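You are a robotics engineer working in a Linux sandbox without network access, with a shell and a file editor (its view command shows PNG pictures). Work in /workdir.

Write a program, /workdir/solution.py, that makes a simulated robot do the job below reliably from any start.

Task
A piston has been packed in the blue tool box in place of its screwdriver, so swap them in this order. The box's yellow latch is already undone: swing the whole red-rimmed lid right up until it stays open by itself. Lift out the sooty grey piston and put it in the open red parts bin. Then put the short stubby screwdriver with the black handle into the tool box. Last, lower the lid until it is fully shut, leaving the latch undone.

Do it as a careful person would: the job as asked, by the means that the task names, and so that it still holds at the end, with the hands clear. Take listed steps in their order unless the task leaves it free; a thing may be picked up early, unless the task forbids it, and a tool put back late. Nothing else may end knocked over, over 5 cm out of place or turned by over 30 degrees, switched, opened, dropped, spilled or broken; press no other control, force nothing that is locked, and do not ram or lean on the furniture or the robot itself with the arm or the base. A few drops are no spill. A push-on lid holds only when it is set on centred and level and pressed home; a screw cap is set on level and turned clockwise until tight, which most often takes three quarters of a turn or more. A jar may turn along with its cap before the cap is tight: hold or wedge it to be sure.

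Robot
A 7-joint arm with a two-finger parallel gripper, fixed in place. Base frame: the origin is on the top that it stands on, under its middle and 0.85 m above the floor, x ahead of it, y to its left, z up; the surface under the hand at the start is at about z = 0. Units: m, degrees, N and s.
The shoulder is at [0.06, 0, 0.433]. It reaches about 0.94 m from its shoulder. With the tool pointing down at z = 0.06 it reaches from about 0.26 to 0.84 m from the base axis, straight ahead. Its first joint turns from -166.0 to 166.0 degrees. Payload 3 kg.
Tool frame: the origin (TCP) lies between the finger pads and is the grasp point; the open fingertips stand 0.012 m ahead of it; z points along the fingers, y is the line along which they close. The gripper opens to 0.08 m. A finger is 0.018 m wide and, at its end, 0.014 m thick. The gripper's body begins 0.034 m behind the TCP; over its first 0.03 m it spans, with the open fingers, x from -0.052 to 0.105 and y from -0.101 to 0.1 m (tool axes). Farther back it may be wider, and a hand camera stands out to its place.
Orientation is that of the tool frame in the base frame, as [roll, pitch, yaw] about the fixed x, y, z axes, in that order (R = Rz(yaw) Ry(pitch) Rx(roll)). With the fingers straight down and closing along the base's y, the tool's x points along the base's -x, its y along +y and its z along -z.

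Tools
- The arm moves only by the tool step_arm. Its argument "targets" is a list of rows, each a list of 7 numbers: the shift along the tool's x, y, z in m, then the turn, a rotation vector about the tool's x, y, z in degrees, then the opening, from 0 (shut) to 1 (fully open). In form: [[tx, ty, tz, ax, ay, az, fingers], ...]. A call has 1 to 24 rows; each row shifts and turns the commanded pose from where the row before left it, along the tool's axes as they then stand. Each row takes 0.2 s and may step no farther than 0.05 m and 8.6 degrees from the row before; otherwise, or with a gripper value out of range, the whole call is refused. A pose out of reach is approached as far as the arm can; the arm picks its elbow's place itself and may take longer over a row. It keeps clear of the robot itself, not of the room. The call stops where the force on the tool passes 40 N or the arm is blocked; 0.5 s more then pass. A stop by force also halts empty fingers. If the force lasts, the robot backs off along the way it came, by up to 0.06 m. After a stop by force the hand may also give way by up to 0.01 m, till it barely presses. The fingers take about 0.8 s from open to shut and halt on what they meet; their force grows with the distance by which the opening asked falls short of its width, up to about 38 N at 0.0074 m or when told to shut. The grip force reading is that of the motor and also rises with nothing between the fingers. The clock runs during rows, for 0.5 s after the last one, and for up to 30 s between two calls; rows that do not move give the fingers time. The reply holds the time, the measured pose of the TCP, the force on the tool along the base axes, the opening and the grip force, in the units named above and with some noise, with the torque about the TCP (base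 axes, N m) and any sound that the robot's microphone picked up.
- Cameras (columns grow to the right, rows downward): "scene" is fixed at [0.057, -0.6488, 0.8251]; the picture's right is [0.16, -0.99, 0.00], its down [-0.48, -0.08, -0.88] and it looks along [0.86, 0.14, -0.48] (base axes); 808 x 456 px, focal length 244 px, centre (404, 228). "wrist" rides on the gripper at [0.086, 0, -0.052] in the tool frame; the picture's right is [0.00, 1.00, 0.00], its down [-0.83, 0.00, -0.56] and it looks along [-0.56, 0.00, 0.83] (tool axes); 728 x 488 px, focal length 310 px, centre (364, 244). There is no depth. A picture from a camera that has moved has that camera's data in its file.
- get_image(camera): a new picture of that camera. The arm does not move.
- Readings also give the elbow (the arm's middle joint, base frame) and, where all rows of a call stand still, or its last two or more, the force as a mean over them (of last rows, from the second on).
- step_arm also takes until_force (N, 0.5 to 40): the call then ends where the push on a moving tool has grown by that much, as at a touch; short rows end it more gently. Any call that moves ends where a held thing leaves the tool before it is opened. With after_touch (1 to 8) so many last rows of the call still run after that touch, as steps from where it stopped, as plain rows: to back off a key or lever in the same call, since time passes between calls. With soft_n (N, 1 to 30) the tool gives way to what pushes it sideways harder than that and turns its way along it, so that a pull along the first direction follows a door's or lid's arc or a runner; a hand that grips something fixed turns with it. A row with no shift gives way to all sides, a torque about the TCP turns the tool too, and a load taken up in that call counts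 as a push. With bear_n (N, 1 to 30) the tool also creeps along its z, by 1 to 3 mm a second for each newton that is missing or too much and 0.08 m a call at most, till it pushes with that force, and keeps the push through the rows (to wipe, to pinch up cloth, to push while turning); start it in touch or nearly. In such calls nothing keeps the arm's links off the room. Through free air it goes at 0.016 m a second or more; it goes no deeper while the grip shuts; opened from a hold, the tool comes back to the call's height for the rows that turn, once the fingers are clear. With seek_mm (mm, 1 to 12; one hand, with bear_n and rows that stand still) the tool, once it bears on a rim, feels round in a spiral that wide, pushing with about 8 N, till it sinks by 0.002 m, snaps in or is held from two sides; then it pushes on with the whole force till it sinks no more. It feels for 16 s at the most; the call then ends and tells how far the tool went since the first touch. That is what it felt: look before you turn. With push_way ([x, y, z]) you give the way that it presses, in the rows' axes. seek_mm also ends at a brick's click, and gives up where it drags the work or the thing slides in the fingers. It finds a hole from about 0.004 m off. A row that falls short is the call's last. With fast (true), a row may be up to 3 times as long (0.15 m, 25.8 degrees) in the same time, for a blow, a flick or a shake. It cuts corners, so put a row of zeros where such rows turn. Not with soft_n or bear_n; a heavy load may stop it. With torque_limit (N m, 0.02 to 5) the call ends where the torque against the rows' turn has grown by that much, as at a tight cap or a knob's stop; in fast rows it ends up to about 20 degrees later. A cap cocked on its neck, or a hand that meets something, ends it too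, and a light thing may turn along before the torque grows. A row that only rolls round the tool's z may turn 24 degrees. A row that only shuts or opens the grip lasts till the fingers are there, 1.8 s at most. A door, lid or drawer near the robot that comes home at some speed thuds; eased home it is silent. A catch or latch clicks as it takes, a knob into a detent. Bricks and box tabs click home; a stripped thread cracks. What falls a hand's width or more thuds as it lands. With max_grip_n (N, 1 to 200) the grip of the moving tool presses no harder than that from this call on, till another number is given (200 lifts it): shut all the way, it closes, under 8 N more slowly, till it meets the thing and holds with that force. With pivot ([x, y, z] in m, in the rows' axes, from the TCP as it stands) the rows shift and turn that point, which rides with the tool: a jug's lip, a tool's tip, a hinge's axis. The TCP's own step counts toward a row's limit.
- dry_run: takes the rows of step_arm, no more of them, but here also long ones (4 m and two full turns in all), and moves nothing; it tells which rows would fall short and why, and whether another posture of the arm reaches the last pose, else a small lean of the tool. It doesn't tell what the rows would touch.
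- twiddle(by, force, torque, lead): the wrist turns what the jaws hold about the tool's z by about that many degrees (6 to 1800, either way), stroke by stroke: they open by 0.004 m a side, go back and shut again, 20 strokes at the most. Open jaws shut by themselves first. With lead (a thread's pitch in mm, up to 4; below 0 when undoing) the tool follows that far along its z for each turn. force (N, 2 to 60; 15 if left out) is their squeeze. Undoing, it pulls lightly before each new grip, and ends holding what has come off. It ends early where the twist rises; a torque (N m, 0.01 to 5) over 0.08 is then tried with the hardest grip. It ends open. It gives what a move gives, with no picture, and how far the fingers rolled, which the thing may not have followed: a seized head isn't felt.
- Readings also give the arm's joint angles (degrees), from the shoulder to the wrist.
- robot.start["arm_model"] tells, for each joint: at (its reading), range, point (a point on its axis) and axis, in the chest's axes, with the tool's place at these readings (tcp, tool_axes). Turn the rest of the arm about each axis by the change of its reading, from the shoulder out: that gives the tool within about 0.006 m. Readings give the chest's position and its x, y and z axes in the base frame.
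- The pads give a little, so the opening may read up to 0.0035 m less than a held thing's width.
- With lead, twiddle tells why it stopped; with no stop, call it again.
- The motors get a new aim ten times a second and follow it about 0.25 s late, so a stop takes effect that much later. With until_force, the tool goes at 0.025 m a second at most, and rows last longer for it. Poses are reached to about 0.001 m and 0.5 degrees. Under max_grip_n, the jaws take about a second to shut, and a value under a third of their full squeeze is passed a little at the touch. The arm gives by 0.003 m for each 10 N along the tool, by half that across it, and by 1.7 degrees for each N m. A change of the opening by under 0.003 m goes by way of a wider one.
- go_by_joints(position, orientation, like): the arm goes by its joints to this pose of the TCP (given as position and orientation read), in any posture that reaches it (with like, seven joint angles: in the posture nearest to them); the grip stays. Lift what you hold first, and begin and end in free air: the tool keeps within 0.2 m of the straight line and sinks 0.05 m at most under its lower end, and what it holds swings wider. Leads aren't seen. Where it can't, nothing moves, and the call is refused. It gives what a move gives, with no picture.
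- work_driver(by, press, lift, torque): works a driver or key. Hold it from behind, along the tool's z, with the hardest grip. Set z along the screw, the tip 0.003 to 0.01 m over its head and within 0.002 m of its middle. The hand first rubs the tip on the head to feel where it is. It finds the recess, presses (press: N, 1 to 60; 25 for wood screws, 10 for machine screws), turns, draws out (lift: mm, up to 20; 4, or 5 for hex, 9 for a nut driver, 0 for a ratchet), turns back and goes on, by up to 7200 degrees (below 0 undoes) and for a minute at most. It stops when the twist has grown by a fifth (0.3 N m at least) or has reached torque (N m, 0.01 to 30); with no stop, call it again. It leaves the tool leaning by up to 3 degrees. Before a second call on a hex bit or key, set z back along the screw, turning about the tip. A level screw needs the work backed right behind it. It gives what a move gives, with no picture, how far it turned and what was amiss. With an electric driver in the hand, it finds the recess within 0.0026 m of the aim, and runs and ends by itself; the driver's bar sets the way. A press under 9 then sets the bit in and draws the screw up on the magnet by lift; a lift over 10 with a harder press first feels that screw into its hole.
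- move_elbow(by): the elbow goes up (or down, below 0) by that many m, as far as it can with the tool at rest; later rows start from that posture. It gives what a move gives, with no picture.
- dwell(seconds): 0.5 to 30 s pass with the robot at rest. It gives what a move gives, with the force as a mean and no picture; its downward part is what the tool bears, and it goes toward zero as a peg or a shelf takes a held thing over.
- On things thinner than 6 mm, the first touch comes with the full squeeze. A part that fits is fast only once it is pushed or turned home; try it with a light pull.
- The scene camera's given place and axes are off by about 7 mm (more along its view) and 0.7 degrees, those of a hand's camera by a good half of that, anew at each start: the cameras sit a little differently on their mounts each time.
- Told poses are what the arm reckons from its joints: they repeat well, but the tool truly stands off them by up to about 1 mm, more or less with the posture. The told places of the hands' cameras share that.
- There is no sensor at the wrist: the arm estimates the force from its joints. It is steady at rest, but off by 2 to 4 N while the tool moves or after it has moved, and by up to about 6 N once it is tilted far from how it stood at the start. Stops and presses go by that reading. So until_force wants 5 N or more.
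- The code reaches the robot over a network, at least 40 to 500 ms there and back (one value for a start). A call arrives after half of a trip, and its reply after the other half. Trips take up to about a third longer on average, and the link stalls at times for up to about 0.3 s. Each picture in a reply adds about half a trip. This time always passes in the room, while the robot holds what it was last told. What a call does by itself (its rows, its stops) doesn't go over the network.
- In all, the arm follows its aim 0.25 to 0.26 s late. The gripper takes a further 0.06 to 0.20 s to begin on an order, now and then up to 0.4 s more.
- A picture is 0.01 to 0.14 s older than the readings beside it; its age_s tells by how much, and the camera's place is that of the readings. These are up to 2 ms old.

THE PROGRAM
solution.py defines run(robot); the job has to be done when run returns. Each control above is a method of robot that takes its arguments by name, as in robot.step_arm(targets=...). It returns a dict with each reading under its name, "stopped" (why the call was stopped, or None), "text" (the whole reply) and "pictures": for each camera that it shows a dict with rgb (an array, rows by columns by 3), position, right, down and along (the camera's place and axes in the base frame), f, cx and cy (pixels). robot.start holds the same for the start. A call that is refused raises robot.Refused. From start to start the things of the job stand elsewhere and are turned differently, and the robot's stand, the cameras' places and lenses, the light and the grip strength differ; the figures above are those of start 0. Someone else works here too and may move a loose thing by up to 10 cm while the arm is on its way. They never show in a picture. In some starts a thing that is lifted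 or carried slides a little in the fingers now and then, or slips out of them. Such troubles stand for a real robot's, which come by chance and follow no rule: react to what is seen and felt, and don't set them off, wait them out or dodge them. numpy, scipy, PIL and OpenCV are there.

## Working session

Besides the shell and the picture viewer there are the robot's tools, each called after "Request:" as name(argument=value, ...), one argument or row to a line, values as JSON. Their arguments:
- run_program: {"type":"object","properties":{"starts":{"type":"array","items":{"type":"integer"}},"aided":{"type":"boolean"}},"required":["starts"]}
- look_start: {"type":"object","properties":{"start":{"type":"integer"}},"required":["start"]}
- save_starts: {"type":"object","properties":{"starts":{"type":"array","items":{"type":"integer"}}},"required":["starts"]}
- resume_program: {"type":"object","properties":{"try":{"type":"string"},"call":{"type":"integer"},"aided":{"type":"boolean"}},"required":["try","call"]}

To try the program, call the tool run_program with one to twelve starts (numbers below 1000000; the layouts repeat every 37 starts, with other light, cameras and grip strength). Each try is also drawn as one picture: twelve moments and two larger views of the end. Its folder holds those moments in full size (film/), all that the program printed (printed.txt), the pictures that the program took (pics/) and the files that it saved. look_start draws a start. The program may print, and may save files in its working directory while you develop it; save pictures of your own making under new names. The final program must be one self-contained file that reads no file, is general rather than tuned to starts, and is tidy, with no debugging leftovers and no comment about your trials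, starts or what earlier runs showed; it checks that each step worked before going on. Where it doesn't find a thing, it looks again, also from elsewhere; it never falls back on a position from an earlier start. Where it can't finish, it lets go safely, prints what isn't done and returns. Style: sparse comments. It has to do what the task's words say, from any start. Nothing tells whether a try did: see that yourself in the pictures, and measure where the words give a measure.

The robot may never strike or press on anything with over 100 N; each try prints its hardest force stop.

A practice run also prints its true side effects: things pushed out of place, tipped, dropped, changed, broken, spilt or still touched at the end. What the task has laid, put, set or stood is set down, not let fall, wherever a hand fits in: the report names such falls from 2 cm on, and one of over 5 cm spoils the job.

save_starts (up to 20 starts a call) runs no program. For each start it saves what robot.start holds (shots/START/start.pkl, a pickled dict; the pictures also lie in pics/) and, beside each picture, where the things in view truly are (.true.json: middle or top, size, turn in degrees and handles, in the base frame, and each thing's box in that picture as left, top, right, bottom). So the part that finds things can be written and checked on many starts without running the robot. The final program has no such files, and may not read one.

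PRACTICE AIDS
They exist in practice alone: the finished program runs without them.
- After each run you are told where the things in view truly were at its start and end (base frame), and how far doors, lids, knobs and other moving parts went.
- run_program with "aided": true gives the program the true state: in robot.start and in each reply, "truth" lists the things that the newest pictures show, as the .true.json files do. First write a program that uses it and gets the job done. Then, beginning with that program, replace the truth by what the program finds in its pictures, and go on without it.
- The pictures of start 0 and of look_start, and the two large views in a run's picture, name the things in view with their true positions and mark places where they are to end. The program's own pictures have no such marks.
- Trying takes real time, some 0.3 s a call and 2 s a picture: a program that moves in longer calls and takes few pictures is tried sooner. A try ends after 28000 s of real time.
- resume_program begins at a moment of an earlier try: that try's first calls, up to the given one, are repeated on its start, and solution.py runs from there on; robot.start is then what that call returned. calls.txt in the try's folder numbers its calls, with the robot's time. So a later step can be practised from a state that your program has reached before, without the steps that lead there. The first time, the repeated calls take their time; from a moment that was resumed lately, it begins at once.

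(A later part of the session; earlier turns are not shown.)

```bash
cd /workdir && cat src/b_arm.py src/e_plan.py
```

```text
class Arm:
    """Turns absolute tool poses into the robot's relative rows."""

    def __init__(self, robot):
        self.robot = robot
        self.read(robot.start)
        self.aim = self.pose
        self.fingers = 0.0 if robot.start["grip_force"] > 3 else min(1.0, self.width / FULL_OPENING)

    def read(self, reply):
        self.reply = reply
        self.pose = pose(reply["position"], Rotation.from_euler("xyz", reply["orientation"], degrees=True).as_matrix())
        self.width = reply["grip_width"]
        self.force = np.array(reply["wrist_force"])
        self.joints = np.array(reply["joint angles"])

    def follow(self, poses, step=0.04, spin=8.0, **options):
        """Go through the poses; False if the arm stopped or fell short."""
        rows, ends, last = [], [], self.aim
        for goal in poses:
            shift, twist = at(goal) - at(last), rotvec(last[:3, :3].T @ goal[:3, :3])
            count = int(max(1, np.ceil(norm(shift) / step), np.ceil(norm(twist) / spin)))
            for _ in range(count):
                rows.append([*(shift / count @ last[:3, :3]).tolist(), *(twist / count).tolist(), float(self.fingers)])
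                last = pose(at(last) + shift / count, last[:3, :3] @ turn(twist / count))
                ends.append(last)
        for first in range(0, len(rows), 24):
            self.read(self.robot.step_arm(targets=rows[first:first + 24], **options))
            self.aim = ends[first:first + 24][-1]
            miss = inv(self.aim) @ self.pose
            if (self.reply["stopped"] or "out of reach" in self.reply["text"]
                    or norm(at(miss)) > 0.012 or norm(rotvec(miss[:3, :3])) > 5):
                LOG('STOP', self.reply["text"], *at(miss))
                self.aim = self.pose
                return False
        return True

    def move(self, goal, **options):
        return self.follow([goal], **options)

    def grip(self, opening, **options):
        self.fingers = float(np.clip(opening / FULL_OPENING, 0, 1))
        self.follow([self.aim, self.aim], **options)

    def sweep(self, goal, step):
        """Poses on a straight way to the goal, spinning the way that the last joint allows."""
        (yaw0, lean0), (yaw1, lean1) = yaw_and_lean(self.aim), yaw_and_lean(goal)
        bearing0, bearing1 = heading(at(self.aim) - SHOULDER), heading(at(goal) - SHOULDER)
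        near0, near1 = bearing0 - self.joints[6], bearing1 - Posture(goal).joints[0, 6]
        yaw0, yaw1 = near0 + wrap(yaw0 - near0), near1 + wrap(yaw1 - near1)
        shift = at(goal) - at(self.aim)
        t = np.linspace(0, 1, int(max(norm(shift) / step, (abs(yaw1 - yaw0) + norm(lean1 - lean0)) / 7.9)) + 2)
        return pose(at(self.aim) + np.outer(t, shift),
                    hand_axes(yaw0 + t * (yaw1 - yaw0), lean0 + np.outer(t, lean1 - lean0)))

    def swivel(self):
        """How far the elbow is swung about the line from the shoulder to the wrist."""
        wrist = apply(self.pose, WRIST_OFFSET * turn(-self.joints[6] * Z) @ X - HAND_LENGTH * Z)
        line = unit(wrist - SHOULDER)
        return angle_about(line, np.cross(Z, line), np.cross(self.reply["elbow"] - SHOULDER, line))

    def set_elbow(self, swivel=0.0):
        """Swings the elbow in short steps, so that the tool stays where it is."""
        if abs(swivel - self.swivel()) < 4:
            return
        aim = self.aim
        # With the hand in line with the forearm the wrist might turn over, so it is tilted meanwhile.
        for tilt in (0, 10, 20):
            tilted = pose(at(aim), turn(tilt * unit(np.cross(Z, at(aim) - SHOULDER))) @ aim[:3, :3])
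            path = Posture(np.repeat([tilted], 200, 0), np.linspace(self.swivel(), swivel, 200)).joints
            if path[:, 5].min() > 12:
                break
        if tilt and not self.move(tilted):
            raise Setback("the arm was stopped")
        LOG('TILT', tilt) if tilt else 0
        run = np.cumsum(np.abs(np.diff(path, axis=0, prepend=[self.joints])).max(1))
        for joints in path[np.searchsorted(run, np.linspace(0, run[-1], int(run[-1] / 28) + 2)[1:])]:
            if np.abs(joints - self.joints).max() > 100 or not self.go_by_joints(tilted, joints):
                LOG('ELBOWFLIP')
                break
            LOG('elbow', swivel, self.swivel())
        if tilt and not self.move(aim):
            raise Setback("the arm was stopped")
        LOG('TILTBACK', self.swivel()) if tilt else 0

    def right_wrist(self, free):
        """Swings the whole arm up and out to a free pose, where a wrist that has turned over is turned back."""
        def swung(T, by):
            return pose(SHOULDER, turn(by)) @ shifted(T, -SHOULDER)

        out = (at(self.aim) - SHOULDER) * [1, 1, 0]
        up = swung(self.aim, slant((at(free) - at(self.aim))[2] / norm(out)) * unit(np.cross(out, Z)))
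        if self.follow([up, swung(up, (heading(at(free) - SHOULDER) - heading(out)) * Z)]):
            self.go_by_joints(free, Posture(free).joints[0])

    def go_by_joints(self, goal, like):
        """False if the robot refuses."""
        angles = Rotation.from_matrix(goal[:3, :3]).as_euler("xyz", degrees=True)
        try:
            self.read(self.robot.go_by_joints(position=at(goal).tolist(), orientation=angles.tolist(), like=like.tolist()))
        except self.robot.Refused:
            return False
        self.aim = self.pose if self.reply["stopped"] else goal
        if self.reply["stopped"]:
            raise Setback("the arm was stopped")
        return True

# ---------------------------------------------------------------- room for the arm

def edge_points(half):
    ends = corners(-half, half)
    return np.vstack([np.linspace(a, b, int(norm(b - a) / 0.009) + 2)
                      for a, b in itertools.combinations(ends, 2) if (a != b).sum() == 1])


class Blocks:
    """A union of cuboids, each given as (frame, one corner, the opposite corner)."""

    def __init__(self, blocks):
        frames = np.array([T @ pose(np.add(a, b) / 2) for T, a, b in blocks])
        halves = np.array([np.abs(np.subtract(a, b)) / 2 for _, a, b in blocks])
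        self.corners = np.vstack([apply(T, corners(-half, half)) for T, half in zip(frames, halves)])
        self.edges = np.vstack([apply(T, edge_points(half)) for T, half in zip(frames, halves)])
        self.to_local = inv(frames)[:, :3].swapaxes(0, 1).reshape(-1, 4).astype(np.float32)
        self.halves = halves.T[..., None].astype(np.float32)

    def gap(self, points):
        local = self.to_local[:, :3] @ points.reshape(-1, 3).T.astype(np.float32) + self.to_local[:, 3:]
        out = np.abs(local).reshape(*self.halves.shape[:2], -1) - self.halves
        gaps = np.sqrt((np.maximum(out, 0) ** 2).sum(0)) + np.minimum(out.max(0), 0)
        return gaps.min(0).reshape(points.shape[:-1])


@functools.lru_cache(None)
def hand_blocks(opening):
    level = np.eye(4)
    fingers = [(flat(0, 0, yaw) @ pose(opening / 2 * Y), *part) for yaw in (0, 180) for part in FINGER_PARTS]
    return Blocks(fingers + [
        (level, (-0.023, -0.102, -0.055), (0.023, 0.102, -0.034)),
        (level, (-0.027, -0.102, -0.075), (0.027, 0.102, -0.055)),
        (level, (-0.032, -0.102, -0.105), (0.032, 0.102, -0.075)),
        (level, (-0.03, -0.092, -0.14), (0.03, 0.0, -0.105)),
        (level, (-0.053, -0.017, -0.083), (-0.02, 0.017, -0.047)),
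        (level, (-0.042, -0.06, -0.105), (-0.02, 0.06, -0.055)),
        (level, (-0.036, -0.095, -0.105), (-0.02, 0.095, -0.055)),
        (level, (0.03, -0.007, -0.15), (0.1, 0.007, -0.09)),
        (pose((0.093, 0, -0.068), turn(-34 * Y)), (-0.0135, -0.0135, -0.0135), (0.0135, 0.0135, 0.0135)),
        (pose((0.053, 0, -0.079), turn(-23.5 * Y)), (-0.03, -0.007, -0.013), (0.03, 0.007, 0.0))])


def fingertips(poses, opening):
    return apply(poses, [(0, side * (opening / 2 + 0.006), 0.012) for side in (1, -1)]).swapaxes(0, 1)


def box_blocks(box, lid_angle):
    lid = lid_frame(box, lid_angle)
    walls = [(box @ flat(0, 0.004, yaw) @ pose((0, out, BOX_RIM), turn(-6 * X)), (-long, -0.006, -BOX_RIM), (long, 0, 0))
             for yaw, out, long in ((0, 0.067, 0.121), (90, 0.121, 0.067), (180, 0.067, 0.121), (270, 0.121, 0.067))]
    return walls + [(lid, (-0.126, -0.08, 0.086), (0.126, 0.073, 0.135)), (lid, (-0.05, -0.121, 0.092), (0.008, -0.066, 0.113))]


def bin_blocks(T):
    w, n, h = BIN_SIZE
    blocks = [(T, (-w, -n, 0), (w, 0.004 - n, BIN_FRONT)), (T, (-w, n - 0.004, 0), (w, n, h)),
              (T, (-w, 0.102, 0), (w, n, 0.112))]
    for side in (1, -1):
        blocks += [(T, (side * w, -n, 0), (side * (w - 0.004), n, h)), (T, (side * w, -n, 0), (side * 0.062, 0.004 - n, h))]
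    return blocks


def inset(T, hollow, points):
    """How far inside the walls of the box or bin the points lie."""
    local = apply(inv(T), points)[..., :2]
    return np.minimum(local - hollow[0], hollow[1] - local).min(-1)


# Balls round the wrist and forearm: offsets along the wrist's axis and the forearm, and the radius.
WRIST_BALLS = np.array([(0, 0, 0.056), (0.04, 0, 0.054), (0.08, 0, 0.053), (0.088, -0.05, 0.04), (0.08, -0.11, 0.04),
                        (0.03, -0.07, 0.05), (0.02, -0.14, 0.055), (0.05, -0.18, 0.05), (0, -0.22, 0.06)])
FLANGE_BALLS = np.array([(-0.125, 0.048), (-0.16, 0.048), (-0.2, 0.048), (-0.25, 0.05)])
HEADROOM = 0.605  # a shelf hangs over the bench
BALL_RADII = np.concatenate([WRIST_BALLS[:, 2], FLANGE_BALLS[:, 1]])


class Clutter:
    """How high unknown things may stand: space is free where bare bench was seen through it."""
    CELL, HALF = 0.01, 0.7

    def __init__(self, middle):
        self.grid = level_grid(middle, self.HALF, self.CELL, 0.0)
        self.heights = np.full(self.grid.shape[:2], HEADROOM, np.float32)

    def carve(self, view, bare):
        bare = cv2.erode(cv2.morphologyEx(bare * view.clear, cv2.MORPH_CLOSE, disc(2)), disc(3))
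        for z in np.arange(0, 0.26, 0.02):
            free = view.sample(bare, self.grid + z * Z) > 0.9
            self.heights[free] = np.minimum(self.heights[free], z)

    def height(self, point):
        return lookup(self.heights, self.pixels(point[None]))[0]

    def depth(self, area):
        return cv2.distanceTransform(np.uint8(area), cv2.DIST_L2, 5) * self.CELL

    def pixels(self, points):
        return (points - self.grid[0, 0])[..., :2] / self.CELL


class Room:
    """The obstacles at one moment, and what it costs to put the tool among them."""

    def __init__(self, box, lid_angle, parts_bin, clutter, places, shunned=()):
        self.box, self.bin, self.clutter, self.shunned = box, parts_bin, clutter, shunned
        self.solid = Blocks(box_blocks(box, lid_angle) + bin_blocks(parts_bin))
        self.loose = np.vstack([apply(T, thing.points) for thing, T in places.items()] + [-Z])
        self.edges = self.solid.edges[self.solid.edges[:, 2] > 0.02]
        known = self.inset(clutter.grid) > -0.025
        for T in places.values():
            known |= norm(clutter.grid - at(T)) < 0.05
        # The box stands at the bench's front edge, and the floor beyond may look like bench.
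        behind = apply(inv(box), clutter.grid)[..., 1]
        bare = (known | (clutter.heights == 0)) & (behind > -0.14)
        self.heights = clutter.heights * ~known * (behind > -0.1)
        self.open_bench = clutter.depth(cv2.morphologyEx(np.uint8(bare), cv2.MORPH_CLOSE, disc(2)))

    def without_things(self):
        room = copy.copy(self)
        room.loose = self.loose[-1:]
        return room

    def inset(self, points):
        return np.maximum(inset(self.box, BOX_HOLLOW, points), inset(self.bin, BIN_HOLLOW, points))

    def floor(self, points):
        return FLOOR * (self.inset(points) > 0)

    def wall_between(self, a, b):
        return self.solid.gap(np.linspace(a, b, 24)).min(0) < 0.001

    def check(self, poses, swivel, opening, held=None):
        """For each pose: the posture, the gaps left at several parts, and how far it dips into unseen space."""
        posture, hand = Posture(poses, swivel), hand_blocks(round(opening, 3))
        balls = np.hstack([
            posture.wrist[:, None] + WRIST_BALLS[:, :2] @ np.stack([posture.wrist_axis, posture.forearm], 1),
            apply(poses, np.outer(FLANGE_BALLS[:, 0], Z))])
        tips = apply(poses, hand.corners)
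        gaps = [self.solid.gap(tips).min(1), (self.solid.gap(balls) - BALL_RADII).min(1) - 0.008,
                2 * (tips[..., 2].min(1) - self.floor(at(poses))) + 0.001,
                10 * (HEADROOM - (balls[..., 2] + BALL_RADII)[:, [0, 2, -1]].max(1))]
        for points in (self.edges, self.loose):
            local = apply(inv(poses), points)
            near = (np.abs(local - (0.028, 0, -0.064)) < (0.115, 0.135, 0.11)).all(-1)
            gap = np.full(near.shape, 0.03)
            if near.any():
                gap[near] = hand.gap(local[near])
            gaps.append(gap.min(1))
        if held is not None:
            load = apply(poses, held[::3])
            gaps.append(self.solid.gap(load).min(1) + 0.002)
            tips = np.hstack([tips, load])
        lowest = np.hstack([tips, balls - np.outer(BALL_RADII, Z)])
        dip = ramp(lookup(self.heights, self.clutter.pixels(lowest)) - lowest[..., 2], 0, 0.03)
        return posture, np.stack(gaps, 1), (dip * (0.1 + np.exp(-lowest[..., 2] / 0.1))).sum(1)

    def cost(self, poses, swivel, opening, held=None, margin=0.008):
        """A price for each pose, and a fault that is above zero where the pose is not possible."""
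        posture, gaps, dip = self.check(poses, swivel, opening, held)
        price = 4 * (ramp(gaps, margin, 0) ** 2).sum(1) + ramp(posture.ease, 1, 0) ** 2 + 0.3 * dip
        return np.array([price, np.maximum(0, -posture.ease) + np.maximum(0, 0.002 - gaps).sum(1) / 0.004])

    def visit_cost(self, poses, swivel, opening, held=None):
        """The price and fault of going down to each pose and coming away again."""
        way = [poses] + [hover(poses, rise) for rise in (0, 0.035, 0.075, HOVER)]
        price, fault = self.cost(np.vstack(way), np.tile(swivel, len(way)), opening, held).reshape(2, len(way), -1).max(1)
        for T in self.shunned:
            price += 8 * ramp(norm(apply(poses - T, [0.04 * Y, -0.04 * Y])).max(1), 0.035, 0.015)
        return price + 0.15 * (swivel != 0) + (swivel / 60) ** 2, fault + np.maximum(0, -Posture(way[-1]).ease)


# ---------------------------------------------------------------- choosing poses

HOVER, LOOKOUT_HEIGHT = 0.12, 0.304
BENDS = (0, -0.15, 0.15, -0.3, 0.3, -0.5, 0.5)
RANDOM = np.random.default_rng(0)


class Plan(collections.namedtuple("Plan", "pose swivel opening price fault")):
    """True if it is possible without touching anything."""

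    def __bool__(self):
        return bool(self.fault <= 0.05)

    def rank(self):
        return not self, self.price + 15 * self.fault


def hover(T, rise=HOVER):
    """The pose drawn back along the fingers and then raised."""
    return shifted(T @ pose(-0.018 * Z), rise * Z)


def search(cost, poses, opening, reach):
    """Improves each pose at random, with the elbow's swivel, and keeps the best."""
    poses, swivels = np.repeat(poses, 3, 0), np.tile([0.0, 25.0, -25.0], len(poses))
    price, fault = cost(poses, swivels)
    best = np.argsort(price + 15 * fault)[:14]
    poses, swivels = poses[best], swivels[best]
    for scale in np.geomspace(1, 0.06, 24):
        tries = max(24, 160 // len(poses))
        steps = scale * RANDOM.normal(size=(len(poses) * tries, 7))
        steps *= (RANDOM.random(steps.shape) < 0.6) * RANDOM.uniform(0.3, 1.3, (len(steps), 1))
        steps[::tries] = 0
        poses, swivels = np.repeat(poses, tries, 0), np.repeat(swivels, tries) + 30 * steps[:, 6]
        poses = pose(at(poses) + reach * steps[:, :3], poses[:, :3, :3] @ turn(12 * steps[:, 3:6]))
        swivels = np.clip(swivels, -55, 55) * (np.abs(swivels) > 6)
        price, fault = cost(poses, swivels)
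        total = price + 15 * fault + 2 * (fault > 0) / scale
        best = total.reshape(-1, tries).argmin(1) + np.arange(0, len(total), tries)
        best = best[total[best].argsort()][:max(2, int(0.8 * len(best)))]
        poses, swivels = poses[best], swivels[best]
    LOG('  search', price[best[0]], fault[best[0]], swivels[0], *at(poses[0]), yaw_and_lean(poses[0])[0], *yaw_and_lean(poses[0])[1][:2])
    return Plan(poses[0], swivels[0], opening, price[best[0]], fault[best[0]])


def cheapest(plans, enough):
    tried = []
    for plan in plans:
        tried.append(plan)
        if plan and plan.price < enough:
            break
    return min(tried, key=Plan.rank)


def slant(sine):
    return np.degrees(np.arcsin(np.clip(sine, -1, 1)))


def excess(value, low, high):
    return np.abs(value - np.clip(value, low, high))


def seeds(room, places, yaws):
    """Poses at these places, leant as far as the reach or the box's end walls ask."""
    found = []
    for place, yaw in itertools.product(places, yaws):
        out = (place - SHOULDER) * [1, 1, 0]
        lean = np.clip(400 * (norm(out) - 0.3 * place[2] - 0.76), 0, 32) * unit(out)
        if inset(room.box, BOX_HOLLOW, place) > 0:
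            lean = 200 * (place - at(room.box))
        found.append(pose(place, hand_axes(yaw, np.cross(lean, Z))))
    return np.array(found)


def on_shaft(along):
    return along > 0.035


def plan_grip(room, thing, place, span, opening):
    """A grip across the thing; `span` is the least, best and greatest place along its axis."""
    upright, (low, along, high) = stands(place), span
    play = (0.003, 0.012 if opening == FULL_OPENING else 0.004, 0.004)
    shortfall = 0.003 if on_shaft(along) else 0.007

    def cost(poses, swivel):
        local = inv(poses) @ place
        axis = local[:, :3, 0]
        slide = -dot(at(local), axis)
        off = at(local) + slide[:, None] * axis
        askew, pitch = slant(axis[:, 1]), slant(axis[:, 0] if upright else axis[:, 2])
        price, fault = room.visit_cost(poses, swivel, opening)
        if thing is PISTON and not upright:
            # Its ends can be gripped well off the axis, but one of them is hollow.
            by_ends = np.abs(askew) > 65
            off[by_ends, ::2] *= 0.35
            price += 2.0 * by_ends
            askew = 0.7 * ((askew + 45) % 90 - 45)
        price += ((off / play) ** 2).sum(1) + ((slide - along) / 0.005) ** 2 + (askew / 12) ** 2 + (pitch / 15) ** 2
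        # The screwdriver only fits into the box with its tip away from the hand camera.
        price += 2.0 * (thing is DRIVER) * (axis[:, 0] > 0)
        higher_pad = slide + 0.018 * upright * np.abs(axis[:, 1])
        fault += (excess(higher_pad, low, high) + excess(norm(off[:, ::2]), 0, shortfall)) / 0.003 + excess(askew, -32, 32) / 10
        return price, fault + 9 * room.wall_between(*fingertips(poses, opening))

    yaw = heading(room.box[:3, 0] if upright else place[:3, 0])
    yaws = yaw + (np.arange(0, 360, 30) if upright else np.add.outer(range(0, 360, 90), [-20, 0, 0, 20]).ravel())
    return search(cost, seeds(room, [apply(place, along * X) + 0.002 * Z], yaws), opening, 0.007)


def easier_shifts(room, thing, place):
    """Short, free ways over the floor to where the thing is gripped more easily, the best first."""
    shifts = level_grid((0, 0), 0.09, 0.01, 0.0).reshape(-1, 3)
    path = at(place) + shifts[:, None] * np.linspace(0, 1, 12)[:, None]
    bench = lookup(room.open_bench, room.clutter.pixels(path))
    free = (room.solid.gap(path[:, 2:]).min(1) > 0.008) & (bench.min(1) >= min(0.05, bench[0, 0]))
    free &= lookup(room.heights, room.clutter.pixels(path + 0.03 * unit(shifts)[:, None])).max(1) < 0.02
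    yaws = heading(room.box[:3, 0] if thing is PISTON else place[:3, 0]) + np.arange(0, 360, 45 if thing is PISTON else 180)
    grips = pose((at(place) + 0.004 * Z + shifts)[:, None], hand_axes(yaws)).reshape(-1, 4, 4)
    price, fault = room.cost(grips, 20, 0.06, margin=0.012)
    price = (price + 15 * fault).reshape(len(shifts), -1).min(1) + norm(shifts) / 0.05
    now = price[norm(shifts).argmin()]
    price[~free | (norm(shifts) < 0.015)] = np.inf
    limit = max(0.8 * now, price.min() + 2)
    while price.min() < limit:
        shift = shifts[price.argmin()]
        price[unit(shifts) @ unit(shift) > 0.85] = np.inf
        yield shift


def plan_rake(room, thing, place, shift):
    """A pose with one open fingertip behind the thing, or else just over it, to draw it along."""
    way, body = unit(shift), thing.parts[0] @ place[:3, :3].T
    back, top = (-body @ way).max() + 0.012, body[:, 2].max()
    ends = [corners((-0.009, side * 0.04, 0.012), (0.009, side * 0.054, 0.012)) for side in (1, -1)]

    def cost(poses, swivel):
        tips = np.array([apply(poses, end) for end in ends]) - at(place)
        lowest = (tips * softmax(-tips[..., 2:] / 0.003, axis=2)).sum(2)
        tip = lowest[norm(lowest + back * way).argmin(0), np.arange(len(poses))]
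        behind, aside = -tip @ way, tip @ np.cross(Z, way)
        price, fault = room.visit_cost(poses, swivel, FULL_OPENING)
        price += ((behind - back) / 0.008) ** 2 + (tip[:, 2] / 0.01) ** 2 + (aside / 0.004) ** 2
        fault += (excess(behind, -0.002, 1) + excess(tip[:, 2], -1, top + 0.009) + excess(aside, -0.012, 0.012)) / 0.003
        sink = np.outer(np.maximum(0.003, tip[:, 2] - top + 0.006), Z)
        fault += room.without_things().cost(shifted(poses, 0.02 * way - sink), swivel, FULL_OPENING)[1]
        return price, fault + 9 * room.wall_between(at(place), at(place) + tip)

    starts = seeds(room, [at(place) - back * way / 2 + top * Z], heading(room.box[:3, 0]) + np.arange(0, 360, 15))
    return search(cost, np.vstack([starts @ pose((0, side, -0.012)) for side in (-0.046, 0.046)]), FULL_OPENING, 0.007)


def settled(hold, thing):
    """The thing's pose in the hand once the closing fingers have centred and squared it."""
    axis = hold[:3, 0]
    square = np.sign(axis[1]) * Y if thing is PISTON and abs(axis[1]) > 0.7 else unit(axis * [1, 0, 1])
    slide = -at(hold) @ axis
    twist = turn(unit(np.cross(axis, square)) * slant(norm(np.cross(axis, square))))
    return pose((at(hold) + slide * (axis - square)) * [1, 0, 1], twist @ hold[:3, :3])


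def fall(thing, places, floor):
    """How far the thing would sink if it were let go at these places."""
    return apply(places, [0 * X, thing.middle])[..., 2].max(-1) - floor - thing.rests[0][0][2, 3]


def plan_release(room, thing, hold, opening, starts, wish):
    """A pose that sets the held thing down gently; `wish` gives the price and fault of where it ends."""
    held = apply(hold, thing.points)

    def cost(poses, swivel):
        floor = room.floor(at(poses))
        gap = apply(poses, held)[..., 2].min(1) - floor
        drop = fall(thing, poses @ hold, floor)
        price, fault = np.add(room.visit_cost(poses, swivel, opening, held), wish(poses @ hold))
        return (price + (np.abs(gap) + drop) / 0.012 + 4 * ramp(drop, 0.012, 0.02),
                fault + excess(gap, -0.001, 1) / 0.003 + excess(drop, -1, 0.046) / 0.01)

    return search(cost, starts, opening, 0.014)


def raised(poses, height):
    return shifted(poses, np.outer(np.maximum(0, height - poses[..., 2, 3]), Z))


def bent(sweep, bend, lag=0.0):
    """The sweep bowed sideways, with its shift lagging behind its turn."""
    shift, bow = at(sweep[-1]) - at(sweep[0]), np.sin(np.linspace(0, np.pi, len(sweep)))
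    return shifted(sweep, np.outer(bow, bend * np.cross(Z, shift) - lag * shift))


def plan_way(room, sweep, swivels, opening):
    """The empty hand's straight sweep, raised and bent no more than needed."""
    heights = np.arange(0.05, 0.32, 0.025)
    ends = sum(np.maximum.accumulate(room.cost(raised(end, heights), swivel, opening)[1])
               for end, swivel in zip(sweep[[0, -1]], swivels))
    best = np.inf, None
    for (height, end_fault), bend in itertools.product(zip(heights, ends), BENDS):
        way = raised(bent(sweep, bend), height)
        price, fault = room.cost(way, 0, opening, margin=0.028)
        total = price.max() + price.mean() + 15 * (fault.sum() + end_fault) + way[:, 2, 3].mean() / 0.1 + abs(bend)
        if total < best[0]:
            best = total, way
    LOG('  way', best[0], best[1][:, 2, 3].max())
    return best[1]


def cheapest_levels(tolls):
    """The least sum through a table of steps by levels, from level 0 to level 0, and the top level at each step."""
    totals, sources = np.where(np.arange(tolls.shape[1]) == 0, 0, np.inf), []
    for toll in tolls:
        climb = np.cumsum(toll) - toll / 2
        sums = totals[:, None] + (toll[:, None] + toll + np.abs(climb[:, None] - climb)) / 2
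        totals = sums.min(0)
        sources.append(sums.argmin(0))
    levels = [0]
    for source in sources[::-1]:
        levels.insert(0, source[levels[0]])
    return totals[0], np.maximum(levels[:-1], levels[1:])


def plan_carry(room, sweep, swivels, opening, held):
    """A way that keeps the load low and far from the bench's edge, and rises only for a wall."""
    steps = np.r_[0, :len(sweep), -1]
    heights = np.arange(sweep[:, 2, 3].min(), 0.32, 0.015)
    drift = np.resize([10, -10], len(sweep) - 2)  # the elbow strays a little while the arm moves
    swivel = np.tile([swivels[0], 0, *drift, 0, swivels[1]], len(heights))
    sag = (0.012 - held[:, 2].min()) * Z  # the load may slide as far as the fingertips
    best = np.inf, None
    for bend, lag in itertools.product((*BENDS, -0.65, 0.65), (0, 0.32, -0.32)):
        way = bent(sweep, bend, lag)
        way[1:-1, 2, 3] = 0
        poses = np.vstack([raised(way[steps], height) for height in heights])
        price, fault = room.cost(poses, swivel, opening, held, margin=0.022)
        fault += excess(room.solid.gap(apply(poses, held[::len(held) // 60]) - sag).min(1), 0.003, 9) / 0.004
        height = poses[:, 2, 3]
        # What slips out may bounce, and rolls mostly along the line on which the fingers close.
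        landing = at(poses) + np.multiply.outer([-0.7, 0, 0.7], height[:, None] * poses[:, :3, 1])
        bench = lookup(room.open_bench, room.clutter.pixels(landing))
        risk = ramp(room.inset(at(poses)), 0.04, 0.01) * (height / 0.1) ** 2 * (0.5 + 3 * ramp(bench, 0.13, 0).mean(0))
        tolls = (1 + 4 * price + height / 0.5 + risk) / len(steps) + 15 * fault
        total, levels = cheapest_levels(tolls.reshape(len(heights), -1).T)
        if total + abs(bend) < best[0]:
            best = total + abs(bend), raised(way, heights[levels[1:-1]])
    LOG('  carry', best[0], *np.int32(100 * best[1][:, 2, 3]))
    return best[1]


def plan_lookout(room, now, point, aside):
    """A pose with the hand camera over the point, or that much aside of it, and a free sight."""
    spins, short = np.array(list(itertools.product(range(-180, 180, 15), (0, 0.05, 0.1)))).T
    axes = hand_axes(yaw_and_lean(now)[0] + spins) @ turn(np.outer(21 - 120 * short, Y))
    out = (point + aside - axes @ HAND_CAMERA + short[:, None] * axes[..., 0] - SHOULDER) * [1, 1, 0]
    reach = np.clip(norm(out), 0.3, 0.76 + 0.2 * dot(axes[..., 2], unit(out)))
    poses = pose(SHOULDER * [1, 1, 0] + unit(out) * reach[:, None] + LOOKOUT_HEIGHT * Z, axes)
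    price, fault = room.cost(poses, 0, FULL_OPENING, margin=0.035)
    sight = np.linspace(point * [1, 1, 0] + 0.04 * Z, apply(poses, [HAND_CAMERA])[:, 0], 60)
    price += 20 * ramp(room.solid.gap(sight), 0.025, 0).mean(0)
    return poses[np.argmin(price + 99 * fault + (np.abs(norm(out) - reach) + short) / 0.05 + np.abs(spins) / 90)]
```

```bash
cd /workdir && cat src/d_find.py src/c_view.py
```

```text
# ---------------------------------------------------------------- finding things

def ramp(value, low, high):
    return np.clip((value - low) / (high - low), 0, 1).astype(np.float32)


def redness(view):
    r, g, b = cv2.split(view.logs)
    return ramp(r - g - np.maximum(g - b, 0), 0.12, 0.3)


def blueness(view):
    r, g, b = cv2.split(view.logs)
    return ramp(b - np.maximum(r, g), 0.08, 0.25)


def warmth(view, against=2):
    """Red against blue (or green), which shadows hardly change."""
    red, other = blur(view.rgb[..., 0], 1), blur(view.rgb[..., against], 1)
    return 2 * (red - other) / (red + other + 4)


def within(x, y, x0, x1, y0, y1):
    return (x > x0) & (x < x1) & (y > y0) & (y < y1)


def contrast(inner, outer):
    outer = outer & ~inner
    return inner / inner.sum() - outer / outer.sum()


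def unblocked(view, blockers):
    clear = view.clear.copy()
    for points in blockers:
        clear[cv2.dilate(view.outline(points), disc(2)) > 0] = 0
    return clear


def without_holes(view, colour, width):
    """Fills the holes in a colour's map that are smaller than a square of that width on the bench."""
    _, labels, stats, _ = cv2.connectedComponentsWithStats(np.uint8(colour < 0.7), connectivity=4)
    return np.maximum(colour, (stats[:, cv2.CC_STAT_AREA] < (width * view.focal / view.eye[2]) ** 2)[labels])


def from_above(views, masks, feature, grid):
    """The mean of a feature over the views that show each place of the grid, and how many do."""
    total = sum(v.sample(feature(v) * m, grid) for v, m in zip(views, masks))
    count = sum(v.sample(m, grid) for v, m in zip(views, masks))
    return total / np.maximum(count, 0.5), count


def scan(grid, layers, half, yaws, count=1, allowed=1.0, merge=sum):
    """The best places and turns of a template, given as (map, kernel function) layers."""
    cell = grid[0, 1, 0] - grid[0, 0, 0]
    patch = level_grid((0, 0), round(half / cell) * cell, cell, 0.0)
    fits = []
    for yaw in yaws:
        x, y, _ = np.moveaxis(patch @ turn(yaw * Z), 2, 0)
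        fits.append(merge([cv2.filter2D(image, -1, kernel(x, y).astype(np.float32), borderType=cv2.BORDER_REPLICATE)
                           for image, kernel in layers]))
    best, which, found = np.max(fits, 0) * allowed, np.argmax(fits, 0), []
    for _ in range(count):
        spot = np.unravel_index(best.argmax(), best.shape)
        found.append((flat(*grid[spot][:2], yaws[which[spot]]), best[spot]))
        best[norm(grid - grid[spot]) < 0.04] = -np.inf
    return found


def polyline(*points):
    return list(zip(points, points[1:]))


def rectangle(x0, x1, y0, y1, z):
    return polyline((x0, y0, z), (x1, y0, z), (x1, y1, z), (x0, y1, z), (x0, y0, z))


def silhouette(view, T, points):
    order = cv2.convexHull(view.project(apply(T, points)).astype(np.float32), returnPoints=False)[:, 0]
    return polyline(*points[order], points[order[0]])


class Outline:
    """Scores poses by how much of a thing's edges the pictures show there."""

    def __init__(self, views, masks, edges, T, gap):
        self.parts, self.gap = [], gap
        for view, mask in zip(views, masks):
            ends = np.array(edges(view, T), float)
            way = ends[:, 1] - ends[:, 0]
            run = np.cumsum(norm(way))
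            marks = (np.arange(90) + 0.5) / 90 * run[-1]
            index = np.searchsorted(run, marks)
            along = unit(way)[index]
            points = ends[index, 1] - along * (run[index] - marks)[:, None]
            seen = view.sample(mask, apply(T, points)) > 0.99
            if seen.mean() > 0.25:
                self.parts.append((view, points[seen], along[seen]))
        self.shown = sum(len(part[1]) for part in self.parts) / 90

    def score(self, poses):
        total = np.zeros(len(poses))
        for view, points, along in self.parts:
            pixels = view.project(apply(poses, points))
            across = unit(view.project(apply(poses, points + 1e-3 * along)) - pixels)[..., ::-1] * [1, -1] * self.gap
            step = lookup(view.logs, pixels + across) - lookup(view.logs, pixels - across)
            shade = step.mean(-1)
            total += np.tanh(1.5 * np.abs(shade) + 5 * norm(step - shade[..., None])).sum(1)
        return total / 90 / max(self.shown, 0.7)


def nudge(T, score, reach, twist):
    """The best of the poses slid and turned a little on the level."""
    steps = np.array(list(itertools.product(np.linspace(-1, 1, 7), repeat=3)))
    poses = pose(at(T) + steps * [1, 1, 0] * reach, turn(steps * Z * twist) @ T[:3, :3])
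    scores = score(poses) - 1e-6 * norm(steps)
    return poses[scores.argmax()], scores.max()


def fit_edges(views, masks, edges, T, reach=0.008, twist=4.0):
    for scale, gap in ((1, 3.0), (0.5, 2.0), (0.2, 1.5), (0.08, 1.5)):
        T, score = nudge(T, Outline(views, masks, edges, T, gap).score, reach * scale, twist * scale)
    return T, score


def shut_box_edges(view, T):
    shell = np.vstack([corners((-0.121, -0.066, 0.089), (0.121, 0.073, 0.097)),
                       corners((-0.114, -0.06, 0.1), (0.114, 0.065, 0.122))])
    return (silhouette(view, T, shell) + rectangle(-0.071, -0.011, -0.041, 0.009, 0.124) * 2
            + polyline((-0.046, -0.068, 0.106), (-0.046, -0.116, 0.1), (0.004, -0.116, 0.1), (0.004, -0.068, 0.106)) * 2)


def open_box_edges(view, T):
    hinge_edge = polyline((-0.118, 0.0745, 0.089), (0.118, 0.0745, 0.089))
    return silhouette(view, T, BOX_HULL) + hinge_edge


def bin_edges(view, T):
    (w, n, h), low, post, back = BIN_SIZE, BIN_FRONT, 0.062, 0.115
    edges = polyline((-post, -n, low), (-post, -n, h), (-w, -n, h), (-w, back, h), (w, back, h), (w, -n, h),
                     (post, -n, h), (post, -n, low), (-post, -n, low))
    feet = silhouette(view, T, corners((-w + 0.002, -n + 0.002, 0), (w - 0.002, n - 0.002, h)))
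    return edges + [(a, b) for a, b in feet if min(a[2], b[2]) < h]


def find_shut_box(view, sure_score=0.58):
    """The box by the yellow label and latch on its pale reddish lid."""
    def label(x, y):
        return contrast(within(x, y, -0.071, -0.011, -0.041, 0.009), within(x, y, -0.11, 0.11, -0.06, 0.06))

    def latch(x, y):
        return contrast(within(x, y, -0.046, 0.004, -0.125, -0.075), within(x, y, -0.11, 0.07, -0.15, -0.06))

    def lid(x, y):
        return contrast(within(x, y, -0.12, 0.12, -0.066, 0.07), within(x, y, -0.15, 0.15, -0.1, 0.1))

    def together(matches):
        return np.sqrt(np.maximum(matches, 0)).mean(0) ** 2

    grid = level_grid((0.3, 0), 0.8, 0.007, 0.118)
    r, g, b = cv2.split(view.logs - np.median(view.logs, (0, 1)))
    yellow = view.sample(ramp(2 * g - r - b, -0.1, 0.2) * ramp(r - g, 0.15, 0) * ramp(g, 0.1, 0.5) * view.clear, grid)
    pink = view.sample(ramp(r - g, -0.2, -0.08) * ramp(r, -0.3, 0.6) * view.clear, grid)
    shown = cv2.blur(view.sample(view.clear, grid), (21, 21)) > 0.7
    guesses = scan(grid, [(yellow, label), (yellow, latch), (pink, lid)], 0.19, np.arange(0, 360, 7.5), 5, shown, together)
    fits = [(*fit_edges([view], [view.clear], shut_box_edges, T @ flat(0, 0, yaw), 0.012, 6), match)
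            for T, match in guesses for yaw in (0, 180)]
    T, score, _ = max(fits, key=lambda fit: fit[1] + 0.3 * fit[2])
    LOG('shut', _, score, *at(T)[:2])
    return T if score > sure_score else None


def find_open_box(views, near):
    def tub(x, y):
        return contrast(within(x, y, -0.12, 0.12, -0.063, 0.071), within(x, y, -0.14, 0.14, -0.083, 0.091))

    def lid(x, y):
        return 0.3 * contrast(within(x, y, -0.11, 0.11, 0.08, 0.12), within(x, y, -0.11, 0.11, -0.11, -0.07))

    masks = [view.clear for view in views]
    grid = level_grid(near, 0.32, 0.005, BOX_RIM)
    layers = [(from_above(views, masks, blueness, grid)[0], tub), (from_above(views, masks, redness, grid)[0], lid)]
    (T, match), = scan(grid, layers, 0.18, np.arange(0, 360, 5))
    T, score = fit_edges(views, masks, open_box_edges, T)
    LOG('open', match, score)
    return T if match > 0.6 and score > 0.55 else None


def find_bin(views, near, blockers, before=None):
    def footprint(x, y):
        w, n, _ = BIN_SIZE
        return contrast(within(x, y, -w, w, -n, n), within(x, y, -w - 0.02, w + 0.02, -n - 0.02, n + 0.02))

    masks = [unblocked(view, blockers) for view in views]
    grid = level_grid(near, 0.55, 0.005, 0.0)
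    red, other = 0, 0
    for view, mask in zip(views, masks):
        colour = without_holes(view, cv2.morphologyEx(redness(view), cv2.MORPH_CLOSE, disc(6)), 0.07)
        for z in (0.005, 0.06, 0.12):
            red = red + view.sample(colour * mask, grid + z * Z)
            other = other + view.sample((1 - colour) * mask, grid + z * Z)
    layers = [(red / (red + 3 * other + 0.5), footprint)]
    (along, match), = scan(grid, layers, 0.17, np.arange(0, 180, 4))
    (across, _), = scan(grid, layers, 0.17, heading(along[:3, 0]) + np.arange(70, 111, 4))
    starts = [T @ flat(0, slide, yaw) for T in (along, across) for yaw in (0, 180) for slide in (-0.024, 0, 0.024)]
    fits = [fit_edges(views, masks, bin_edges, T, 0.012, 6) for T in starts + [before] if T is not None]
    T, score = max(fits, key=lambda fit: fit[1])
    LOG('bin', match, score, *at(T)[:2], heading(T[:3, 0]))
    return T if match > 0.25 and score > 0.62 else None


class Bench:
    """The bench's colour, taken from round the box, against which grey things show."""

    def __init__(self, views, box, blockers):
        grid = level_grid((0, 0), 0.22, 0.005, 0.0)
        ring = apply(box, grid[np.abs(grid[..., 1]) < 0.11])
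        self.tone = [np.median(np.concatenate([
            v.sample(warmth(v, against), ring)[v.sample(unblocked(v, blockers), ring) > 0.99] for v in views]))
            for against in (2, 1)]

    def bare(self, view):
        return (np.abs(warmth(view) - self.tone[0]) < 0.11) & (np.abs(warmth(view, 1) - self.tone[1]) < 0.08)

    def greyness(self, view):
        cooler = self.tone[0] - warmth(view)
        purple = warmth(view, 1) - warmth(view) / 2
        return ramp(cooler, 0.02, 0.18) * ramp(cooler, 0.65, 0.42) * ramp(purple, 0.28, 0.14)


def greyness_in_bin(view, parts_bin, elsewhere):
    """The bin tints what lies in it, so there grey only means less red than the bin."""
    (w, n), h = BIN_HOLLOW[1], BIN_SIZE[2]
    mouth, front = (view.outline(apply(parts_bin, corners((-w, -n, h), end))) for end in ((w, 0.098, h), (w, -n, BIN_FRONT)))
    inside = cv2.erode(mouth * (1 - front) * view.clear, disc(3)) > 0
    red = warmth(view, 1)
    return np.where(inside, ramp(np.percentile(red[inside], 20) - red, 0.05, 0.25), elsewhere) if inside.any() else elsewhere


class Silhouette:
    """Scores poses by how well a thing's silhouette goes with the grey in the pictures."""

    def __init__(self, views, masks, greys, parts, T):
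        self.parts = []
        grid = level_grid(at(T), 0.09, 0.0015, T[2, 3])
        for view, mask, grey in zip(views, masks, greys):
            drawn = np.max([view.outline(apply(T, part)) for part in parts], 0).astype(np.float32)
            inside = view.sample(blur(drawn, 1), grid)
            seen = view.sample(mask, grid) > 0.99
            share = (inside * seen).sum() / max(inside.sum(), 300)
            if share > 0.5:
                used = (cv2.dilate(inside, disc(7)) > 0.5) & seen
                self.parts.append((view, grey, apply(inv(T), grid[used][::3]), inside[used][::3], share))

    def score(self, poses):
        total, weight = np.zeros(len(poses)), 0.0
        for view, grey, points, inside, share in self.parts:
            values = view.sample(grey, apply(poses, points))
            match = values @ (inside - inside.mean()) / len(inside) / inside.std() / np.hypot(values.std(1), 0.08)
            total, weight = total + share**3 * match, weight + share**3
        return total / max(weight, 0.5)


def fit_grey(thing, views, masks, greys, T):
    for scale, gap in ((1, 3.0), (0.5, 2.5), (0.25, 2.0), (0.1, 1.5)):
        area, outline = Silhouette(views, masks, greys, thing.parts, T), Outline(views, masks, thing.edges, T, gap)
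        T, score = nudge(T, lambda poses: 0.6 * area.score(poses) + 0.4 * outline.score(poses), 0.009 * scale, 18 * scale)
    return T, score


def find_grey(thing, views, greys, near, half, floor, blockers, allowed):
    """Likely poses of the piston or screwdriver with their scores, the best first."""
    masks = [unblocked(view, blockers) for view in views]
    if thing is PISTON:
        # It is brown inside, which shows when it stands on its crown.
        greys = [without_holes(view, grey, 0.04) for view, grey in zip(views, greys)]
    found = []
    for rest, yaws in thing.rests:
        def footprint(x, y):
            inner, outer = (thing.covers(rest, x, y, margin) for margin in (0.0, 0.016))
            outer &= ~thing.covers(rest, x, y, 0.006)
            return inner / inner.sum() - 1.5 * outer / outer.sum()

        grid = level_grid(near, half, 0.0025, rest[2, 3])
        image, count = from_above(views, masks, dict(zip(views, greys)).get, grid)
        image = np.where(count > 0.5, image, 0.15).astype(np.float32)
        for guess, match in scan(grid, [(image, footprint)], thing.radius + 0.016, yaws, 4, allowed(grid)):
            if match > 0.2:
                starts = [guess] if stands(rest) else [guess, guess @ flat(0.004, 0, 180 if thing is DRIVER else 90)]
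                fits = [fit_grey(thing, views, masks, greys, shifted(T @ rest, floor(at(T)) * Z)) for T in starts]
                T, score = max(fits, key=lambda fit: fit[1])
                found.append((T, (0.8 * score + 0.2 * match) * allowed(at(T))))
    LOG('  grey', thing.name, *[v for T, s in sorted(found, key=lambda f: -f[1])[:3] for v in (*at(T), heading(T[:3, 0]), '%.2f |' % s)])
    return sorted(found, key=lambda f: -f[1])


# ---------------------------------------------------------------- pictures

def blur(image, sigma):
    return cv2.GaussianBlur(image, (0, 0), sigma)


def disc(radius):
    return cv2.getStructuringElement(cv2.MORPH_ELLIPSE, (2 * radius + 1, 2 * radius + 1))


def level_grid(middle, half, cell, z):
    ticks = np.arange(-half, half + cell / 2, cell)
    x, y = np.meshgrid(middle[0] + ticks, middle[1] + ticks)
    return np.dstack([x, y, np.full_like(x, z)])


class View:
    """A picture with its camera; `hand`, `width` and `held` blank out the fingers and what they hold."""

    def __init__(self, picture, hand=None, width=FULL_OPENING, mount=np.eye(4), held=None):
        self.rgb = np.asarray(picture["rgb"], np.float32)
        self.focal, self.centre = picture["f"], np.array([picture["cx"], picture["cy"]]) - 0.5
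        axes = np.column_stack([picture["right"], picture["down"], picture["along"]])
        self.told = pose(picture["position"], Rotation.from_matrix(axes).as_matrix())
        self.hand, self.width, self.held = hand, width, held
        self.logs = np.log(blur(self.rgb, 0.8) + 6)
        self.remount(mount)

    def remount(self, mount):
        self.camera = self.told @ mount
        self.eye = at(self.camera)
        hidden = np.zeros(self.rgb.shape[:2], np.uint8)
        if self.hand is not None:
            for side, (low, high) in itertools.product((1, -1), FINGER_PARTS):
                hidden |= self.outline(apply(self.hand, (corners(low, high) + self.width / 2 * Y) * [1, side, 1]))
            hidden[-20:] = 1
        if self.held is not None:
            hidden |= self.outline(apply(self.hand, self.held))
        self.clear = 1 - cv2.dilate(hidden, disc(8)).astype(np.float32)

    def project(self, points):
        local = (points - self.eye) @ self.camera[:3, :3]
        return self.centre + self.focal * local[..., :2] / np.maximum(local[..., 2:], 0.005)

    def ground(self, pixels, z, camera=None):
        camera = self.camera if camera is None else camera
        slope = (np.asarray(pixels) - self.centre) / self.focal
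        ray = slope @ camera[:3, :2].T + camera[:3, 2]
        return at(camera) + ray * (z - camera[2, 3]) / np.minimum(ray[..., 2:], -1e-3)

    def outline(self, points):
        mask = np.zeros(self.rgb.shape[:2], np.uint8)
        hull = cv2.convexHull(np.clip(self.project(points) * 8, -1e5, 1e5).round().astype(np.int32))
        return cv2.fillConvexPoly(mask, hull, 1, shift=3)

    def sample(self, image, points):
        return lookup(image, self.project(points))


def lookup(image, pixels):
    grid = np.clip(pixels, -9, 9999).astype(np.float32).reshape(-1, pixels.shape[-2], 2)
    return cv2.remap(image, grid, None, cv2.INTER_LINEAR).reshape(pixels.shape[:-1] + image.shape[2:])


def peak_offset(before, top, after):
    return 0.5 * (before - after) / min(before - 2 * top + after, -1e-9)


def bench_matches(views, middle):
    """Pixel pairs that show the same spot of the bench top."""
    cell, half, play = 0.0015, 14, 18
    grid = level_grid(middle, 0.5, cell, 0.0)
    maps = []
    for view in views:
        top = view.sample(view.logs.mean(2), grid)
        grain = np.clip(blur(top, 0.8) - blur(top, 4), -0.08, 0.08)
        maps.append((grain, cv2.erode(view.sample(view.clear, grid), np.ones((45, 45))) > 0.99))
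    ticks = range(half + play, len(grid) - half - play, 16)
    matches = []
    for (first, (a, seen_a)), (second, (b, seen_b)) in itertools.combinations(zip(views, maps), 2):
        pairs = []
        for r, c in itertools.product(ticks, ticks):
            if not (seen_a[r, c] and seen_b[r, c]):
                continue
            wide = half + play
            fit = cv2.matchTemplate(b[r - wide:r + wide + 1, c - wide:c + wide + 1],
                                    a[r - half:r + half + 1, c - half:c + half + 1], cv2.TM_CCOEFF_NORMED)
            _, best, _, (x, y) = cv2.minMaxLoc(fit)
            if best > 0.6 and 0 < x < 2 * play and 0 < y < 2 * play:
                shift = [x - play + peak_offset(*fit[y, x - 1:x + 2]), y - play + peak_offset(*fit[y - 1:y + 2, x]), 0]
                pairs.append([first.project(grid[r, c]), second.project(grid[r, c] + cell * np.array(shift))])
        if pairs:
            matches.append((first, second, np.array(pairs)))
    return matches


def find_mount(views, middle):
    """How the hand camera sits off its told place."""
    matches = bench_matches(views, middle)
    if not matches:
        return np.eye(4)

    def mount(x):
        return pose(x[:3] * 0.003, turn(x[3:] * 0.3))

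    def gaps(x):
        M = mount(x)
        return np.concatenate([a.ground(p[:, 0], 0, a.told @ M) - b.ground(p[:, 1], 0, b.told @ M)
                               for a, b, p in matches])[:, :2]

    x = np.zeros(6)
    for scale in (0.008, 0.004, 0.002, 0.001, 0.001, 0.001):
        weight = 1 / (1 + (norm(gaps(x))[:, None] / scale) ** 2) / 0.003
        x = least_squares(lambda x: np.concatenate([(weight * gaps(x)).ravel(), x]), x).x
    LOG('mount', int((norm(gaps(x)) < 0.0012).sum()))
    return mount(x)
```

```bash
cd /workdir && ls -d tries/061* runs/061* 2>/dev/null | head -3; ls; cat dev_tail.py; cat ev.py
```

```text
runs/061_start1110
runs/061_start1112
runs/061_start1115
base.py
conv.py
crop.py
cropp.py
data.py
dev_tail.py
drop_tail.py
e.py
ed.py
endst.py
ev.py
ev.sh
handv.py
held.py
lib.py
mk.sh
mkfinal.py
mklib.sh
mkres.py
mont.py
mounts.pkl
o1.txt
o2.txt
pics
pk.py
probe.py
r0.pkl
r1.pkl
rec.pkl
rec1.pkl
runs
sh.py
shots
slips.py
sm.py
sol_final_049.py
solution.py
src
src_bak1
src_bak2
src_bak3
src_bak4
src_bak5
start0
t.py
t_arm.py
t_b.py
t_b3.py
t_b4.py
t_bin.py
t_bin2.py
t_cal.py
t_carry.py
t_cov.py
t_cov2.py
t_find.py
t_ik.py
t_inbin.py
t_inbin2.py
t_light.py
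t_m.py
t_mean.py
t_mn.py
t_plan.py
t_rake.py
t_rec.py
t_rec2.py
t_ref.py
t_sd.py
t_shut.py
t_spot.py
t_spot2.py
t_spot3.py
t_start.py
t_v.py
t_w.py
t_w2.py
t_way.py
tab.py
v


import pickle as _pk
_N = [0, None]
def LOG(*a):
    with open('log.txt', 'a') as f:
        t = _N[1].arm.reply['clock'] if _N[1] else 0
        print('%.0f' % t, *[('%.4f' % x if abs(x) < 1 else '%.1f' % x) if isinstance(x, (float, np.floating)) else x for x in a], file=f)
def SAVE(job, view, reply):
    _N[0] += 1; _N[1] = job
    LOG('look', _N[0], *at(view.hand), yaw_and_lean(view.hand)[0])
    _pk.dump(dict(pic=reply['pictures']['wrist'], truth=reply.get('truth'), T=view.hand, w=view.width, mount=job.mount, held=view.held, box=job.box, bin=job.bin, lid=job.lid, tone=job.bench and job.bench.tone), open('p%d.pkl' % _N[0], 'wb'))
    for t in reply.get('truth') or []:
        if t['name'] in ('stubby screwdriver', 'piston') or 'piston' in t['name']:
            LOG('   truth', t['name'], t.get('handles', [t['centre']])[0], t['yaw'], t['tilt'])

DROP = None
import sys,glob,re
for d in sorted(sum([glob.glob('runs/'+a) for a in sys.argv[1:]],[])):
    out=[];p={};lid=None;price=None
    for line in open(d+'/log.txt'):
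        l=line.split()
        if len(l)<2: continue
        k=l[1]
        if k=='search': price=l[2:4]
        if k=='truth':
            v=[round(x,2) for x in eval(re.search(r'\[.*\]',line).group())]
            o=p.get(l[3],[9,9,9])
            if v[2]<.06 and abs(o[0]-v[0])+abs(o[1]-v[1])>.015: out.append('%s(%.2f,%.2f,%s%s)'%(l[3][0].upper(),v[0],v[1],l[-2][:-2],'L' if l[3][0]=='p' and 45<float(l[-1])<135 else ''));p[l[3]]=v
        if k=='box' and l[6]!=lid: lid=l[6];out.append('lid%d'%float(lid))
        if k=='pick': out.append('a')
        if k=='RAKE': out.append('%s:RAKE%.0f(%d,%d)'%(l[0],float(l[2]),float(l[3])*100,float(l[4])*100))
        if k=='gripped': out.append('%s:grip%.0f'%(l[0],float(l[2])*1000))
        if k=='DROP': out.append('DROP(%.2f,%.2f,%.2f)'%tuple(map(float,l[3:6])))
        if k=='ASIDE': out.append('aside')
        if k=='put': out.append('put')
        if k=='SETBACK': out.append(l[0]+':'+{'a':'slip','the':l[3]}[l[2]]+'!')
    print(d[5:],' '.join(out))
```

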